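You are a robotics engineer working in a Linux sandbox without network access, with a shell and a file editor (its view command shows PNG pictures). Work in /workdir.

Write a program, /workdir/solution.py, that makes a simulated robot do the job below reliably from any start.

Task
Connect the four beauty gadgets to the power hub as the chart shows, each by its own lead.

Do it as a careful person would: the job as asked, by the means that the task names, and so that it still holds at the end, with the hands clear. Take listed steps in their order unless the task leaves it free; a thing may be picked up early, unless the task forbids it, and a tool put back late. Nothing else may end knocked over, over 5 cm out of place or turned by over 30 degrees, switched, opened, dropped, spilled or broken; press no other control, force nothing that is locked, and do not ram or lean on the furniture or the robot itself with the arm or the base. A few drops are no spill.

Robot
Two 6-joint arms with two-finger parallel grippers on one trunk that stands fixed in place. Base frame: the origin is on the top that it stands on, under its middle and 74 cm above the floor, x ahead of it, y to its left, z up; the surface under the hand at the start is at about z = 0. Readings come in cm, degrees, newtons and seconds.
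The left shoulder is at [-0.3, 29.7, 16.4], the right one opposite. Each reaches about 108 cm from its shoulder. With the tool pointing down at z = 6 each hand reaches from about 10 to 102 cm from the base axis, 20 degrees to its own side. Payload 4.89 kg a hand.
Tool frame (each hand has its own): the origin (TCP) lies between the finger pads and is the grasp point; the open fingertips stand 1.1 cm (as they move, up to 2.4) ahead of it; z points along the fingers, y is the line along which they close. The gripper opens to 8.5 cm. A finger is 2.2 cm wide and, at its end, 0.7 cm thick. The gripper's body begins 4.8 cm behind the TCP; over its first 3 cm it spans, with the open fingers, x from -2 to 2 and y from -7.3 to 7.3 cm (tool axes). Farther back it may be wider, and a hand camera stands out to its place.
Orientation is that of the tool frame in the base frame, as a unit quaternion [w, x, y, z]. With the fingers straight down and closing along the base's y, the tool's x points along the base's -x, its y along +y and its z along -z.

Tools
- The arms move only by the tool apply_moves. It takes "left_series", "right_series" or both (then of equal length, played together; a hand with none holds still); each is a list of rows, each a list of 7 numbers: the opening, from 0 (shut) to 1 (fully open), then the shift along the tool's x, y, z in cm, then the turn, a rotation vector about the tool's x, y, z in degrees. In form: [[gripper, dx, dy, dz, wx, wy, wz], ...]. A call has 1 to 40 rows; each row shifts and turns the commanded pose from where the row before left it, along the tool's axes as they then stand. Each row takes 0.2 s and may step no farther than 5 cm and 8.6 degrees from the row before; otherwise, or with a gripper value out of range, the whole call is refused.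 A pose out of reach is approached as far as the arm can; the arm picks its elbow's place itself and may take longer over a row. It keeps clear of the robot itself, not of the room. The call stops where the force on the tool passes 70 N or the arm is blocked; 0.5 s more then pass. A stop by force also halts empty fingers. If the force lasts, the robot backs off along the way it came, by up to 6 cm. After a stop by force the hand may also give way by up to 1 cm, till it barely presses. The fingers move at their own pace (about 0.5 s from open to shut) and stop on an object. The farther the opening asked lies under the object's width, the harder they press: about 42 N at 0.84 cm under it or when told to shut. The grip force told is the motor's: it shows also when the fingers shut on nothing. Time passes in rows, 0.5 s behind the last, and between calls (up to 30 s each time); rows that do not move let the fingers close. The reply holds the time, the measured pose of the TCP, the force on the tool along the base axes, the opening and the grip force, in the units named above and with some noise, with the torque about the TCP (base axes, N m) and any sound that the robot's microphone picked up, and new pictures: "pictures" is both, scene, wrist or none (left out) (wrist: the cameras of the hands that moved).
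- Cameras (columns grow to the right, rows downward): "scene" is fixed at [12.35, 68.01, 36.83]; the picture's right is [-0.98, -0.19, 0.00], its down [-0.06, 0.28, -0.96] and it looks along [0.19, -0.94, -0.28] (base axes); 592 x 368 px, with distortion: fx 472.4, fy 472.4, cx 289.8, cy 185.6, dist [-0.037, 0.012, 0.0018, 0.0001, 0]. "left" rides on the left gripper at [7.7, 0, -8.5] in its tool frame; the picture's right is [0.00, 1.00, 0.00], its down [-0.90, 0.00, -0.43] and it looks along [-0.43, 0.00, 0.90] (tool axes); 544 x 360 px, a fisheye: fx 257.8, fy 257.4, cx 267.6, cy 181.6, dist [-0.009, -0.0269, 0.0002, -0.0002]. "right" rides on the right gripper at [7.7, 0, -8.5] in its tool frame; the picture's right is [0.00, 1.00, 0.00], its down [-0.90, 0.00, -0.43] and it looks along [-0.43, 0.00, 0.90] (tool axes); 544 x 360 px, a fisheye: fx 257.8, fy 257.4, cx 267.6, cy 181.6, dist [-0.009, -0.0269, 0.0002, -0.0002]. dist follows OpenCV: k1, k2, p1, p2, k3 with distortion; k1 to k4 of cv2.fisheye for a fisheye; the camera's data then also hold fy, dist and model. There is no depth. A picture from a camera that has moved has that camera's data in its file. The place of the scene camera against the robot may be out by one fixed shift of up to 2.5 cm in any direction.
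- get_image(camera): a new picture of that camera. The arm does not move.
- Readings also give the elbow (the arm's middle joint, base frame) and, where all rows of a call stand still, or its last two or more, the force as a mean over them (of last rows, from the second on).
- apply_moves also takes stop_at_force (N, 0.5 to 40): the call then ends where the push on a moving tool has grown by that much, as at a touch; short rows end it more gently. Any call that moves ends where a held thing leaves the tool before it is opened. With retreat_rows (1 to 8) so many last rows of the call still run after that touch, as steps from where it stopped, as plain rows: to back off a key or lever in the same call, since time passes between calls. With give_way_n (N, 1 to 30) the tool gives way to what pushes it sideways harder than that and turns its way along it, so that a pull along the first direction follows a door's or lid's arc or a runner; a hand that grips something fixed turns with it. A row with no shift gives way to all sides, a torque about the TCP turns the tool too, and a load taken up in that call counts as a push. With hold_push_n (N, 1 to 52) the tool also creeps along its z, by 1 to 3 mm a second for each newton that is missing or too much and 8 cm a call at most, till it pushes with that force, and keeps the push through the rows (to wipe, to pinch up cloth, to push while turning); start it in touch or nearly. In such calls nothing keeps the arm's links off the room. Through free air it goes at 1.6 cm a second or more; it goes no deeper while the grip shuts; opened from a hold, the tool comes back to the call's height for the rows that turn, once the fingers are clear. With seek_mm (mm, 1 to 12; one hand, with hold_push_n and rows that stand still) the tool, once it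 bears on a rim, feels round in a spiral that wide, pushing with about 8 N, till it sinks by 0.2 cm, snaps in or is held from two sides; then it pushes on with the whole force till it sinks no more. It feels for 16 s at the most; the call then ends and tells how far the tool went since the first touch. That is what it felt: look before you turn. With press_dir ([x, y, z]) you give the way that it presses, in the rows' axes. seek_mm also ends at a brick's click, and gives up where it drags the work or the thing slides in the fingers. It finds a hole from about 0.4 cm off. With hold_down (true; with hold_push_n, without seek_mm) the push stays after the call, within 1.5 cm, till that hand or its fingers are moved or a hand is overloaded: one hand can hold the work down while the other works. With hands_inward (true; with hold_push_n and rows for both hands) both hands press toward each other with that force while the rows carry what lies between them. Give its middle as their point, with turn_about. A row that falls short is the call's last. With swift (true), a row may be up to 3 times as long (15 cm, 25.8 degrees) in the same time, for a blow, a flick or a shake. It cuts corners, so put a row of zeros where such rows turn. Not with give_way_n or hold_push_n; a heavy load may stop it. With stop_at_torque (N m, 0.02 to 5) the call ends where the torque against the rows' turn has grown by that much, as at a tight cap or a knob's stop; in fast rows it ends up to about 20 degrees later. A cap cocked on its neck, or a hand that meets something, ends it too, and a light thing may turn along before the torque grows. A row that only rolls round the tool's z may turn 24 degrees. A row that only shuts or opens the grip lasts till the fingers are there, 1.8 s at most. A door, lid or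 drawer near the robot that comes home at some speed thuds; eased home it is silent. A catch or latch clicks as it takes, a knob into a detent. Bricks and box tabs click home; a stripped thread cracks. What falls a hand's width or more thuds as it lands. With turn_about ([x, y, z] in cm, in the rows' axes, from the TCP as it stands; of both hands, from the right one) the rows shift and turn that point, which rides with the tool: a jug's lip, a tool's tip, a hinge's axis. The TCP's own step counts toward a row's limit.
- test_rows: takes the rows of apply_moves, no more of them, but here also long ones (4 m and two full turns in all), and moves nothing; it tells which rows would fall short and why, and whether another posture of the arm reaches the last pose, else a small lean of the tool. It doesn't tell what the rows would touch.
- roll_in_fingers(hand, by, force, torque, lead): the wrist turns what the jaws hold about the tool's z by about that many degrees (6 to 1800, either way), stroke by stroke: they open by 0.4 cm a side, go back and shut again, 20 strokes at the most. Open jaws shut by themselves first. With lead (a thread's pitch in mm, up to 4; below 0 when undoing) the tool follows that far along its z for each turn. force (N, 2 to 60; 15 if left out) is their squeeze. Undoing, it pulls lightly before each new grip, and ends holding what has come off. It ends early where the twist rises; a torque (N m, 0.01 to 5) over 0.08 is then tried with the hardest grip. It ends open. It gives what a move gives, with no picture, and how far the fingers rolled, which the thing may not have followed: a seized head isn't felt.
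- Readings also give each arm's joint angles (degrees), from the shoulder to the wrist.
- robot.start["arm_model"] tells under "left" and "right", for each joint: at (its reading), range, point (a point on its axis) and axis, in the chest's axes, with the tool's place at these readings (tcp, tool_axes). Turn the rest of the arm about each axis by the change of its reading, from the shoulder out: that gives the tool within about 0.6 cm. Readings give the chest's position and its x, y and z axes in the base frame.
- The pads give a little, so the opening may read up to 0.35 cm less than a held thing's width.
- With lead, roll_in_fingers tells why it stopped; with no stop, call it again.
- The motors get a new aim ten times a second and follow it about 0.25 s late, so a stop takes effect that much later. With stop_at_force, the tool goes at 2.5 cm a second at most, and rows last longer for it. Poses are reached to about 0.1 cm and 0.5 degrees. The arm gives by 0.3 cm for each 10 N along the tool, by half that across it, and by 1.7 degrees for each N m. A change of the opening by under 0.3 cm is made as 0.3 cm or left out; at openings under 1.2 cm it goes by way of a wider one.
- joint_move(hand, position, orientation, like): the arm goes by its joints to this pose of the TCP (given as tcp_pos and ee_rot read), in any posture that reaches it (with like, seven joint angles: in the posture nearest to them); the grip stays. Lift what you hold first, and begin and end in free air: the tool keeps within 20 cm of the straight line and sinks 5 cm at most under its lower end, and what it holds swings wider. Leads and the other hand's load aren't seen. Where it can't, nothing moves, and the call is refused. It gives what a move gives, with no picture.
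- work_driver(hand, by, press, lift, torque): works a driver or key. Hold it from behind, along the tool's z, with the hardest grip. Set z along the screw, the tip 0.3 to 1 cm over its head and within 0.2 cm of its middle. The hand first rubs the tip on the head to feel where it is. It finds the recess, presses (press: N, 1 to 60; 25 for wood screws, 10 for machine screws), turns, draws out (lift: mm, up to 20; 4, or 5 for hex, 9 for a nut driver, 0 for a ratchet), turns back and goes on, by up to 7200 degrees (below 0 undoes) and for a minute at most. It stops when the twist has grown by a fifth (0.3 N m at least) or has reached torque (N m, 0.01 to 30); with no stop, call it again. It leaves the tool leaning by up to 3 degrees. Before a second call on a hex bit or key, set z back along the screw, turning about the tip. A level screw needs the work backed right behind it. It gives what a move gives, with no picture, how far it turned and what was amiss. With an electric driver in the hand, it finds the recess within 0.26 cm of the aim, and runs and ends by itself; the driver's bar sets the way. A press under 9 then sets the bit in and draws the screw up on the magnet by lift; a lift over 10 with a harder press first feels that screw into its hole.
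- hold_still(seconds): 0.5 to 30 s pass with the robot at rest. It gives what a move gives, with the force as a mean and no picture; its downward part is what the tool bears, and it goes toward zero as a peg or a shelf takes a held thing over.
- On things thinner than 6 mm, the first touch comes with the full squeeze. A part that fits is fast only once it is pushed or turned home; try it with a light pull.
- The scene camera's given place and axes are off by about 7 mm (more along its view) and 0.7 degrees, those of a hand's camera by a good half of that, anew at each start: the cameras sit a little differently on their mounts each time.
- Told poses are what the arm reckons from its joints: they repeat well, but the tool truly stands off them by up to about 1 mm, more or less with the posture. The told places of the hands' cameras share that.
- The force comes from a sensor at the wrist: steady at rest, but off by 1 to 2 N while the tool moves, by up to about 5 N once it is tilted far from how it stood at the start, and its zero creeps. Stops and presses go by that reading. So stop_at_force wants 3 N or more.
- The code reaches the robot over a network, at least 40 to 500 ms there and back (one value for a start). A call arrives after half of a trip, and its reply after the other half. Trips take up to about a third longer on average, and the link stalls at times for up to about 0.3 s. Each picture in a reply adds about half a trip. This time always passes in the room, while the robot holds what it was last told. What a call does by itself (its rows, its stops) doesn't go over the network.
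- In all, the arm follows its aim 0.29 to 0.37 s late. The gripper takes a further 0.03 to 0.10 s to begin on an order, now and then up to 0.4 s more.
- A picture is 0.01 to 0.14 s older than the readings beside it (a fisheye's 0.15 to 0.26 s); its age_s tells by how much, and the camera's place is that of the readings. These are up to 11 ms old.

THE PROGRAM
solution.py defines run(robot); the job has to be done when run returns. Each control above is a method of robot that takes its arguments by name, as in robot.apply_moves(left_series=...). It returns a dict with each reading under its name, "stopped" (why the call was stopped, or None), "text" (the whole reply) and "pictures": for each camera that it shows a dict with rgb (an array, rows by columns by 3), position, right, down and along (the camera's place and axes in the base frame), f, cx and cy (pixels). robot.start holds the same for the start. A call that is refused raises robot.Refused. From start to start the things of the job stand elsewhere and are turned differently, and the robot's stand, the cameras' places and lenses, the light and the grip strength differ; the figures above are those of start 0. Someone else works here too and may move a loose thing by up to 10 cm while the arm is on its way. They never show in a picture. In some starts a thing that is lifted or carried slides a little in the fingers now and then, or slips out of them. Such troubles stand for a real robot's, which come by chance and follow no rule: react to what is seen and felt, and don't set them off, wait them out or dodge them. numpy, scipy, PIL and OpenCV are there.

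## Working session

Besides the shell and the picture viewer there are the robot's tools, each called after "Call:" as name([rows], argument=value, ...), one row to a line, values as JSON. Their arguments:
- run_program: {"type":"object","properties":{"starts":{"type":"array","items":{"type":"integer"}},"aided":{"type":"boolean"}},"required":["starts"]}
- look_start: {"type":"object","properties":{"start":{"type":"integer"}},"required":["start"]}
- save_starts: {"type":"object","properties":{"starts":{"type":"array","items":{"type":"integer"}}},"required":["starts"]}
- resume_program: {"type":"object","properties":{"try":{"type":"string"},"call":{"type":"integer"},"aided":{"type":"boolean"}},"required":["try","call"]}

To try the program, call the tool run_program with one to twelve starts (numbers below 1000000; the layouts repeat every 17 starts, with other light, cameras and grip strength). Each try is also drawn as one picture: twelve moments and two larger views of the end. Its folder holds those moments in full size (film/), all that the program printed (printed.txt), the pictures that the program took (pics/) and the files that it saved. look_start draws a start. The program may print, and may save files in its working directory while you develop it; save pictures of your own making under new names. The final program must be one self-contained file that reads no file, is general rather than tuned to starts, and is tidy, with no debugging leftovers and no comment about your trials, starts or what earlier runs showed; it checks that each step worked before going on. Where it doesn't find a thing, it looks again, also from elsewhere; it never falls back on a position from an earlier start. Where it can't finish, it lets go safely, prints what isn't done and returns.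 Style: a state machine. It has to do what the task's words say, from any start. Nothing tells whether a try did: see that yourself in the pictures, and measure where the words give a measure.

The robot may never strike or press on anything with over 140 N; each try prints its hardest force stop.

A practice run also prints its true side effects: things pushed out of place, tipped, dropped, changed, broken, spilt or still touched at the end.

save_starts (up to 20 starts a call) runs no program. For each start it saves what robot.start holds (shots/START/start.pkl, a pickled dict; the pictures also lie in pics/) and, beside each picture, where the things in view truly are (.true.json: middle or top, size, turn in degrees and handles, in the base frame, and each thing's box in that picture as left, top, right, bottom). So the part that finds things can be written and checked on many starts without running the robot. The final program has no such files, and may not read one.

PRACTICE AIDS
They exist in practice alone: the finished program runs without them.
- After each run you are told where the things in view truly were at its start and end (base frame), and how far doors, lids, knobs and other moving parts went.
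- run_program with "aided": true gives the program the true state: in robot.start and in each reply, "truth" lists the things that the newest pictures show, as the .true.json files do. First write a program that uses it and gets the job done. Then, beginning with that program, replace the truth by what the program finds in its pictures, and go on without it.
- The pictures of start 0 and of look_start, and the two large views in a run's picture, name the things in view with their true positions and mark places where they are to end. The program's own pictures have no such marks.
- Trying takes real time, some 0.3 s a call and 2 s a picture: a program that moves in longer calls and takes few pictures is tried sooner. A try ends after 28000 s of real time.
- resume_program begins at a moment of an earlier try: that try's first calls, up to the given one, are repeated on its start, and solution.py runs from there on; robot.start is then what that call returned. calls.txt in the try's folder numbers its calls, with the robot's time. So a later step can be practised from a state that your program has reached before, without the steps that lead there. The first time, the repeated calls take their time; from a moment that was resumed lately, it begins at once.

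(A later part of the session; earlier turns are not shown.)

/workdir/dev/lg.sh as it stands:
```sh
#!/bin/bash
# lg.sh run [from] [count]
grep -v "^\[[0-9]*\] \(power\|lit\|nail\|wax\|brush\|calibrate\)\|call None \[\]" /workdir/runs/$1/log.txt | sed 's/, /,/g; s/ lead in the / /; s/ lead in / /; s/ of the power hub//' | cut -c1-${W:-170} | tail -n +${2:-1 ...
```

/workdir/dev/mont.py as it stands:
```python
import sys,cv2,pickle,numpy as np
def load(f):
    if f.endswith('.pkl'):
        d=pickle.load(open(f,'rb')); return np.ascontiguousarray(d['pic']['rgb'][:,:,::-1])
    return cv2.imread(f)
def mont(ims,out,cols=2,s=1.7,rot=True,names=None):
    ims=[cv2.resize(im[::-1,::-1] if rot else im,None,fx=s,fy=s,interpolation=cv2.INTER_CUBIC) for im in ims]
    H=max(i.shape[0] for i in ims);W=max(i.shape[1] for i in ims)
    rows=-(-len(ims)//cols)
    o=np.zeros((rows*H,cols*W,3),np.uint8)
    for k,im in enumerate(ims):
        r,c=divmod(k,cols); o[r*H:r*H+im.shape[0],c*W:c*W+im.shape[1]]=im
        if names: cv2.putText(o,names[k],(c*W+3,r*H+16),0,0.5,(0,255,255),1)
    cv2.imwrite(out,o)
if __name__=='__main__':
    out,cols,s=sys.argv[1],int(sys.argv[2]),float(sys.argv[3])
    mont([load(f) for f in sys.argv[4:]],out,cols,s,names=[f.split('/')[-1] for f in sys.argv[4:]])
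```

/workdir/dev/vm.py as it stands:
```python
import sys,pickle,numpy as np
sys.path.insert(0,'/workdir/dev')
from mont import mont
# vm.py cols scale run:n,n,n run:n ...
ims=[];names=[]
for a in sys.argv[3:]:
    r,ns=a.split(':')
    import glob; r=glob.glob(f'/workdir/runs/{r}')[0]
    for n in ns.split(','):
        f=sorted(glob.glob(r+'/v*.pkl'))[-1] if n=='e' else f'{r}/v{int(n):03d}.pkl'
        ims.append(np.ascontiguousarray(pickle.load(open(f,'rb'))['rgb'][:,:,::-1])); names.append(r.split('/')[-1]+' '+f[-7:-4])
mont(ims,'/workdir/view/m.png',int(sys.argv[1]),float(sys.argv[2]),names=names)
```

```bash
cd /workdir && grep "^\[8[3-7]\]" runs/014_start5/log.txt | grep -v "call " | cut -c1-220 | head -8; grep "^\[2[56]\]" runs/014_start5/log.txt | cut -c1-250;  for s in 6 7; do echo "#### $s"; dev/lg.sh 014_start$s 1 400 | sed 's/call stopped in row [0-9]* (left hand): the force on the tool/STOP/; s/(the readings.*//; s/; the commanded.*//' | grep -v "align\|plug barrel\|plug USB\|grasp True\|== [a-z]* plug" | awk '!/push .*!/' | uniq | head -36; done; python3 dev/vm.py 3 0.95 014_start5:84,85,86,26,27,87
```

```text
[83] seen blu[40]A(32,-23,-16)C(33,-26,16)
[83] == blue plug at [32.57, -25.6, 0.45] try 1
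[85] plug USB-C [33.8, -25.19, 0.5] ypr [17.0, -0.0, 9.0] fit 0.87 way 2.5
[85] grasp False width 1.4 raised 0.05 the blue lead in the wax warmer
[86] align w 1.4 mid 0.04 tip 0.04 pitch -0.22 fit 0.84 port [42.63, -22.42] [0.32, -0.05] 0.73
[86]   push 0 -1.50/1 -1.53/1 -1.50/2 -1.51/1 -1.51/4 -1.51/2 -1.52/2 -1.53/2 -1.54/2 -1.53/1 -1.52/1 -1.53/2 -1.54/2 -1.55/2 [-0.42, 0.05] [-0.1, -1.1]
[87] align w 1.4 mid 0.05 tip 0.06 pitch -0.23 fit 0.83 port [42.67, -22.67] [0.04, -0.25] 0.64
[87]   push 1 -1.55/2 -1.53/1 -1.53/2 -1.53/2 -1.57/1 -1.57/2 -1.58/2 -1.56/5 -1.56/2 -1.57/2 -1.56/3 -1.58/3 -1.58/1 -1.57/3 [-0.33, 0.06] [-0.5, 0.4]
[25] plug barrel [34.02, 9.44, 0.65] ypr [-8.0, -1.0, 2.0] fit 0.93 way 0.0
[25] grasp True width 1.15 raised 0.02 the red lead in the lit mirror
[26] align w 1.15 mid 0.07 tip 0.06 pitch -0.35 fit 0.93 port [42.51, 15.8] [0.18, 0.01] 0.99
[26] call stopped in row 4 (left hand): the force on the tool passed its limit at 70 N (the readings are from after the stop); the commanded pose is now the measured one []
[26]   push 0 0.16/9 0.49/13 0.59/19 0.67/28 1.04/30 1.40/33 [-0.02, 0.16] [1.55, 6.62]
[26] PRESS HOME 0.71
[26]   push 0 -1.83/1 -1.49/2 -1.48/14 -1.46/25 -1.25/31! -1.23/43! [-0.13, -0.12] [-0.06, 9.12]
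#### 6
[11] seen red[40]l(32,-0,-6)l(31,-7,-6) blu[40]A(38,21,-10)C(36,15,-11) bla[40]l(31,-27,23)l(34,-33,23) yel[40]A(33,-15,-20)C(31,-22,-19)
[12] == move blue for red handle [19.98,21.11,0.5] moves 1
[12] cord 98 199 [20.19,21.41,2.53] -110.02 0 True w 0.0
[12] lay at [27.9,21.0,0.0] -15 F [-0.3,-0.4,-0.5] w 0.0
[17] seen red[40]l(32,-0,-6)l(31,-7,-6) blu[40]A(38,21,-11)C(36,15,-11) bla[40]l(31,-27,23)l(34,-33,23) yel[40]A(33,-15,-19)C(31,-22,-20)
[18] == move blue for red handle [20.03,21.08,0.5] moves 2
[18] cord 98 199 [20.16,21.36,2.53] -108.73 0 True w 0.0
[18] lay at [27.9,21.0,0.0] -15 F [0.3,-0.2,-0.2] w 0.0
[23] seen red[40]l(32,-0,-6)l(31,-7,-6) blu[40]A(38,21,-11)C(36,15,-11) bla[40]l(31,-27,24)l(34,-33,24) yel[40]A(33,-15,-20)C(31,-22,-19)
[24] == move blue for red handle [19.97,21.11,0.5] moves 3
[24] cord 98 200 [20.23,21.35,2.53] -107.46 0 True w 0.24
[24] lay at [27.9,21.0,0.0] -15 F [0.2,0.2,-0.8] w 0.24
[29] seen red[40]l(32,-0,-6)l(31,-7,-6) blu[40]A(27,26,-0)C(28,20,6) bla[40]l(31,-27,24)l(34,-33,23) yel[40]A(33,-15,-20)C(31,-22,-20)
[30] == move red for red handle [13.99,-1.89,0.5] moves 1
[30] cord 98 200 [14.07,-1.52,2.53] -107.77 0 True w 0.2
[30] lay at [32.9,6.0,0.0] 0 F [0.2,0.1,0.0] w 0.12
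[30] call stopped in row 3 (left hand): the held thing left the tool
[35] seen red[40]l(30,8,15)l(31,3,23) blu[40]A(27,26,-1)C(29,20,6) bla[40]l(31,-27,24)l(34,-33,23) yel[40]A(33,-15,-19)C(31,-22,-19)
[38]   push 0 0.19/9 0.56/8 0.74/14 0.84/23 1.13/26 1.53/26 [-0.01,0.06] [0.96,5.34]
[38] PRESS HOME 0.76
[38]   push 0 -1.81/-0 -1.45/0 -1.38/9 -0.77/7 -0.47/7 -0.28/14 0.15/13 [-0.07,0.39] [0.82,9.38]
[46] UNSEATED the red lit mirror
[51] seen red[40]l(42,15,0)l(32,3,-32) blu[40]A(27,26,-1)C(29,20,5) bla[40]l(31,-27,24)l(34,-33,23) yel[40]A(33,-15,-20)C(31,-22,-20)
[52] NO HOLD
[53] == move red for red handle [22.36,17.28,0.5] moves 2
[53] cord 102 201 [22.12,17.1,2.53] -129.37 0 True w 0.24
[53] STOP changed by as much as was asked
[58] seen red[41]l(39,16,-5)l(30,2,-48) blu[40]A(27,26,-1)C(28,20,4) bla[40]l(31,-27,23)l(34,-33,23) yel[40]A(33,-15,-19)C(31,-22,-18)
[60] STOP changed by as much as was asked
[60] PUT DOWN [32.27,16.0,2.92] on edge False
[60] STOP changed by as much as was asked
[65] seen red[41]l(39,16,-3)l(30,2,-48) blu[40]A(27,26,-1)C(28,20,4) bla[40]l(31,-27,23)l(34,-33,23) yel[40]A(33,-15,-20)C(31,-22,-20)
[66] STOP passed its limit at 70 N 
[67] STOP changed by as much as was asked
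[67] PUT DOWN [32.27,16.0,2.92] on edge False
[67] STOP changed by as much as was asked
#### 7
[11] seen red[40]l(34,-1,9)l(35,-8,9) blu[40]A(33,14,29)C(36,8,28) bla[40]l(38,-28,-28)l(35,-34,-27) yel[40]A(34,-15,19)C(36,-21,20)
[12] == move blue for red handle [19.19,2.3,0.5] moves 1
[12] cord 98 199 [19.05,2.4,2.53] -70.11 0 True w 0.2
[12] lay at [28.01,21.0,0.0] -15 F [0.0,0.5,-0.4] w 0.17
[17] seen red[40]l(34,-1,10)l(35,-8,10) blu[40]A(28,25,-7)C(29,21,7) bla[40]l(38,-28,-28)l(35,-34,-26) yel[40]A(34,-15,20)C(36,-21,21)
[18] == move red for red handle [16.72,-7.66,0.5] moves 1
[18] cord 98 201 [16.81,-7.05,2.53] -91.68 0 True w 0.14
[18] lay at [33.01,6.0,0.0] 0 F [0.4,-0.2,0.0] w 0.03
[23] seen red[40]l(32,10,-7)l(33,2,12) blu[40]A(28,25,-7)C(29,21,6) bla[40]l(38,-28,-28)l(35,-34,-26) yel[40]A(34,-15,18)C(36,-21,21)
[26] STOP passed its limit at 74 N 
[26]   push 0 0.14/7 0.42/10 0.62/16 0.76/24 1.10/27 1.36/31 1.36/45 1.37/54 [-0.06,0.35] [0.16,12.62]
[26] PRESS HOME 0.82
[26]   push 0 -1.92/-0 -1.54/-0 -1.07/-0 -0.75/-0 -0.32/-0 0.09/-0 [0.0,-0.04] [-0.12,0.43]
[39] seen red[40]l(33,2,-24) blu[40]A(28,25,-8)C(29,21,6) bla[40]l(38,-28,-28)l(35,-34,-27) yel[40]A(34,-15,19)C(36,-21,21)
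[47] seen blu[40]A(28,25,-7)C(29,21,8) bla[40]l(38,-28,-28)l(35,-34,-26) yel[40]A(34,-15,19)C(36,-21,21)
[48] == move black for black handle [20.83,-23.16,0.5] moves 1
[48] cord 98 200 [21.04,-22.78,2.53] -121.14 0 True w 0.27
[48] lay at [28.0,-7.0,0.0] 0 F [0.1,-0.1,-0.8] w 0.24
[53] seen blu[40]A(28,25,-7)C(29,21,6) bla[40]l(28,-4,-12)l(28,-12,6) yel[40]A(34,-15,18)C(35,-22,22)
[61] seen blu[40]A(28,25,-6)C(29,21,6) bla[40]l(29,-2,35) yel[40]A(34,-15,19)C(35,-22,22)
[69] seen blu[40]A(28,25,-7)C(29,21,8) yel[40]A(34,-15,19)C(35,-22,22)
[77] seen blu[40]A(28,25,-7)C(29,21,7) yel[40]C(35,-22,-7)
[85] seen blu[40]A(28,25,-7)C(29,21,8)
[86] == move blue for blue handle [11.07,20.78,0.5] moves 2
[86] cord 98 200 [11.01,20.61,2.73] 91.15 15 True w 0.2
[86] lay at [33.1,-23.0,0.0] 0 F [-1.0,-0.2,-0.1] w 0.17
[91] seen blu[40]A(33,-21,-3)C(34,-23,0)
[99] seen blu[40]C(32,-23,-44)
[102] PUT DOWN [32.48,-22.0,2.92] on edge False
[107] seen blu[40]C(34,-22,-37)
[115] seen
```

View /workdir/view/m.png

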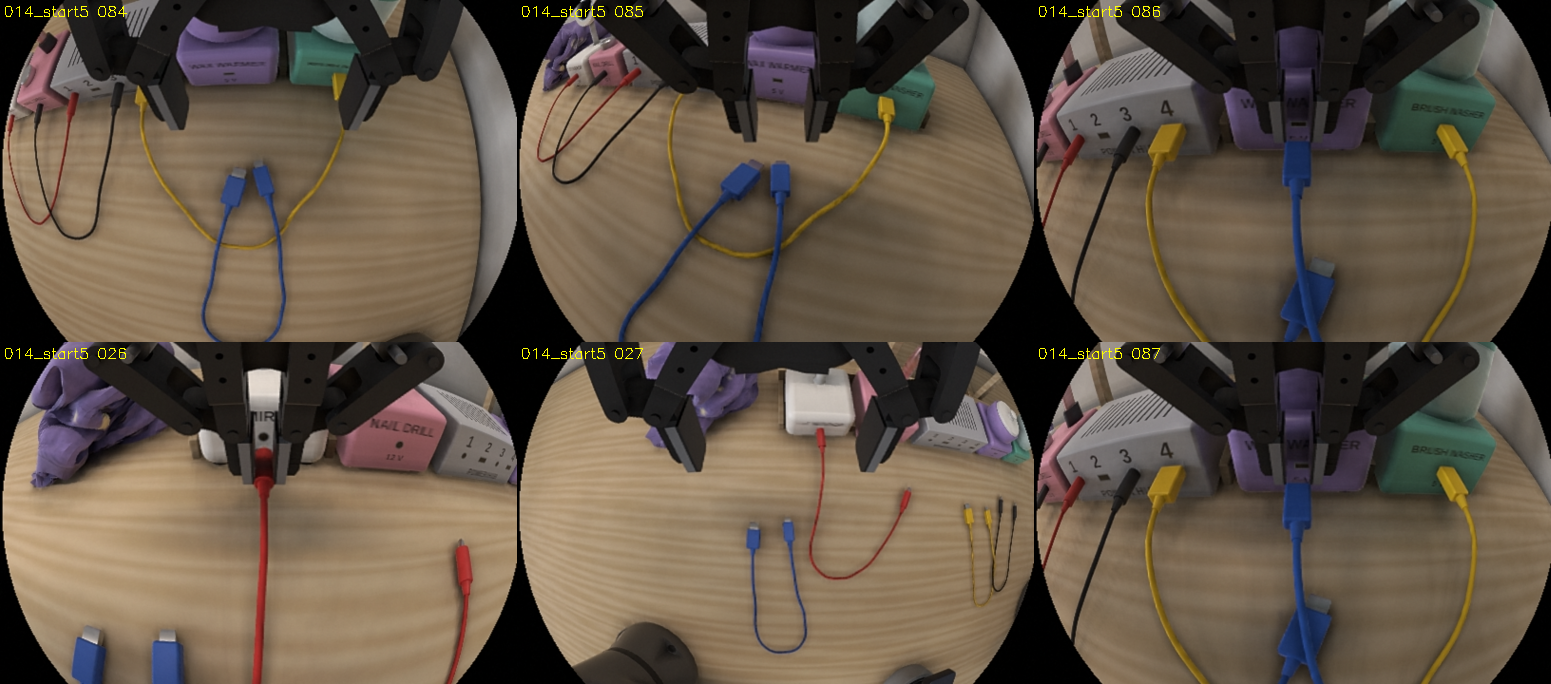

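```bash
cd /workdir && for r in 011_start5/printed.txt 014_start5/log.txt 011_start6/printed.txt 014_start6/log.txt 014_start7/log.txt 014_start25/log.txt; do echo "## $r"; python3 - <<EOF
import re
last='';al='';n=0
for l in open('runs/$r'):
    m=re.search(r'the (red|black|blue|yellow) lead in (port \d|the \w+ \w+)',l)
    if m: last=m.group(1)+' '+m.group(2)
    m=re.search(r'align w (\S+) mid (\S+) tip (\S+) pitch (\S+)',l)
    if m: al=m.group(0)[6:]
    if 'push 0' in l and last[:3] in('red','bla') and n<6: n+=1; print(last,'|',al,'|',l.split('push 0')[1].strip()[:110])
EOF
done
```

```text
## 011_start5/printed.txt
red port 1 | w 1.15 mid 0.05 tip 0.04 pitch -0.1 | 0.20/7 0.43/11 0.76/12 0.99/18! 1.03/29! [0.01, -0.0] [-0.06, 4.89]
red the lit mirror | w 1.13 mid 0.03 tip 0.04 pitch 0.1 | 0.17/8 0.47/13 0.63/19 1.06/18! 1.13/26! [-0.02, 0.02] [0.6, 2.97]
black port 3 | w 1.13 mid -0.04 tip -0.04 pitch -0.09 | 0.30/4 0.51/9 0.88/11 1.10/15! 1.13/25! [-0.05, 0.03] [-0.41, 1.56]
black the nail drill | w 1.13 mid 0.07 tip 0.07 pitch -0.01 | 0.24/6 0.54/10 0.62/17 1.06/17! 1.16/25! [0.01, -0.17] [0.27, 1.41]
## 014_start5/log.txt
red the lit mirror | w 1.15 mid 0.07 tip 0.06 pitch -0.35 | 0.16/9 0.49/13 0.59/19 0.67/28 1.04/30 1.40/33 [-0.02, 0.16] [1.55, 6.62]
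red the lit mirror | w 1.15 mid 0.07 tip 0.06 pitch -0.35 | -1.83/1 -1.49/2 -1.48/14 -1.46/25 -1.25/31! -1.23/43! [-0.13, -0.12] [-0.06, 9.12]
red port 1 | w 1.13 mid 0.05 tip 0.04 pitch -0.38 | 0.26/7 0.43/12 0.80/13 0.98/20! 1.05/29! [0.04, 0.05] [2.18, 3.43]
black port 3 | w 1.15 mid 0.02 tip 0.02 pitch -0.18 | 0.27/4 0.48/8 0.89/10! 1.11/15! [-0.09, 0.05] [-1.05, 1.23]
black the nail drill | w 1.15 mid 0.0 tip -0.0 pitch 0.01 | 0.21/7 0.52/10 0.64/19 0.94/22 1.14/27! 1.46/30! [0.0, 0.06] [0.04, 4.9]
## 011_start6/printed.txt
red port 1 | w 1.16 mid -0.03 tip -0.04 pitch 0.05 | 0.25/5 0.50/9 0.65/17 0.81/23 1.12/24 1.51/26 1.50/36 1.51/47 1.51/56 [-0.05, -0.01] [1.1, 5.65]
red the lit mirror | w 1.16 mid -0.2 tip -0.21 pitch -0.38 | 0.35/3 0.55/9 0.77/12 1.15/13! 1.28/22! [0.0, -0.03] [-0.76, 3.18]
red port 1 | w 1.16 mid -0.01 tip -0.02 pitch -0.19 | 0.21/4 0.59/7 0.96/6 1.29/8 1.49/15 1.63/21 1.84/25 2.20/27 2.40/34 2.39/45 2.40/55 [0.14, -0.04] [-2.17, 5.11
black port 3 | w 1.16 mid -0.05 tip -0.05 pitch 0.12 | 0.28/5 0.47/10 0.63/17 1.10/17! 1.24/22! [0.21, -0.02] [2.81, 1.89]
## 014_start6/log.txt
red the lit mirror | w 1.16 mid -0.01 tip -0.02 pitch -0.51 | 0.19/9 0.56/8 0.74/14 0.84/23 1.13/26 1.53/26 [-0.01, 0.06] [0.96, 5.34]
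red the lit mirror | w 1.16 mid -0.01 tip -0.02 pitch -0.51 | -1.81/-0 -1.45/0 -1.38/9 -0.77/7 -0.47/7 -0.28/14 0.15/13 [-0.07, 0.39] [0.82, 9.38]
## 014_start7/log.txt
red the lit mirror | w 1.16 mid -0.04 tip -0.05 pitch -0.25 | 0.14/7 0.42/10 0.62/16 0.76/24 1.10/27 1.36/31 1.36/45 1.37/54 [-0.06, 0.35] [0.16, 12.62]
red the lit mirror | w 1.16 mid -0.04 tip -0.05 pitch -0.25 | -1.92/-0 -1.54/-0 -1.07/-0 -0.75/-0 -0.32/-0 0.09/-0 [0.0, -0.04] [-0.12, 0.43]
red port 1 | w 1.16 mid 0.0 tip -0.01 pitch -0.39 | 0.22/5 0.53/7 0.97/7! 1.08/16! [0.04, 0.04] [-0.23, 3.22]
black port 3 | w 1.16 mid 0.02 tip 0.02 pitch -0.1 | 0.19/4 0.44/10 0.60/15 1.03/16! 1.13/25! [0.03, -0.01] [2.66, 3.7]
black the nail drill | w 1.16 mid 0.03 tip 0.02 pitch -0.19 | 0.30/7 0.56/10 1.00/9! 1.02/20! [-0.05, 0.04] [0.52, 4.73]
## 014_start25/log.txt
red the lit mirror | w 1.16 mid -0.01 tip -0.01 pitch 0.1 | 0.34/4 0.59/8 0.96/8! 1.17/14! [-0.03, -0.01] [1.36, 3.28]
red port 1 | w 1.16 mid -0.0 tip -0.01 pitch -0.24 | 0.23/5 0.55/7 0.98/7! 1.10/15! [0.06, 0.02] [2.64, 4.36]
black port 3 | w 1.16 mid -0.01 tip -0.02 pitch 0.09 | 0.25/4 0.51/8 0.92/8! 1.11/15! [-0.04, 0.0] [1.19, 2.17]
black the nail drill | w 1.12 mid 0.05 tip 0.04 pitch -0.14 | 0.20/6 0.53/11 0.76/14 1.05/17! 1.28/23! [0.03, -0.03] [0.39, 1.84]
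```

```bash
cd /workdir && ls -l --time-style=full-iso runs/014_start1/v001.pkl runs/014_start1/v09*.pkl runs/014_start1/film.png runs/014_start{3,5,6,7,25}/film.png | awk '{print $7,$9}' | cut -c1-60; nproc; dev/lg.sh 014_start7 1 400 | grep "^\[10[0-3]\]" | cut -c1-200; dev/lg.sh 014_start6 1 600 | grep -n "115\|11[0-9] N" | head -3 | cut -c1-200; du -sh runs
```

```text
00:00:00.000000000 runs/014_start1/film.png
21:37:44.403575421 runs/014_start1/v001.pkl
21:58:56.518507227 runs/014_start1/v090.pkl
21:58:58.956159332 runs/014_start1/v091.pkl
21:59:01.527542329 runs/014_start1/v092.pkl
21:59:04.226434058 runs/014_start1/v093.pkl
21:59:06.944874965 runs/014_start1/v094.pkl
00:00:00.000000000 runs/014_start25/film.png
00:00:00.000000000 runs/014_start3/film.png
00:00:00.000000000 runs/014_start5/film.png
00:00:00.000000000 runs/014_start6/film.png
00:00:00.000000000 runs/014_start7/film.png
2
[101] plug USB-C [33.02,-23.83,0.5] ypr [-44.0,3.0,-5.0] fit 0.79 way 0.0
[101] grasp True width 1.39 raised 0.1 the blue wax warmer
[102] align w 1.39 mid 0.48 tip 0.65 pitch 4.61 fit 0.75 port [42.55,-22.36] [0.05,-0.04] 0.97
[102] PUT DOWN [32.48,-22.0,2.92] on edge False
102:[118] call stopped in row 5 (left hand): the force on the tool passed its limit at 115 N (the readings are from after the stop); the commanded pose is now the measured on
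1.9G	runs
```

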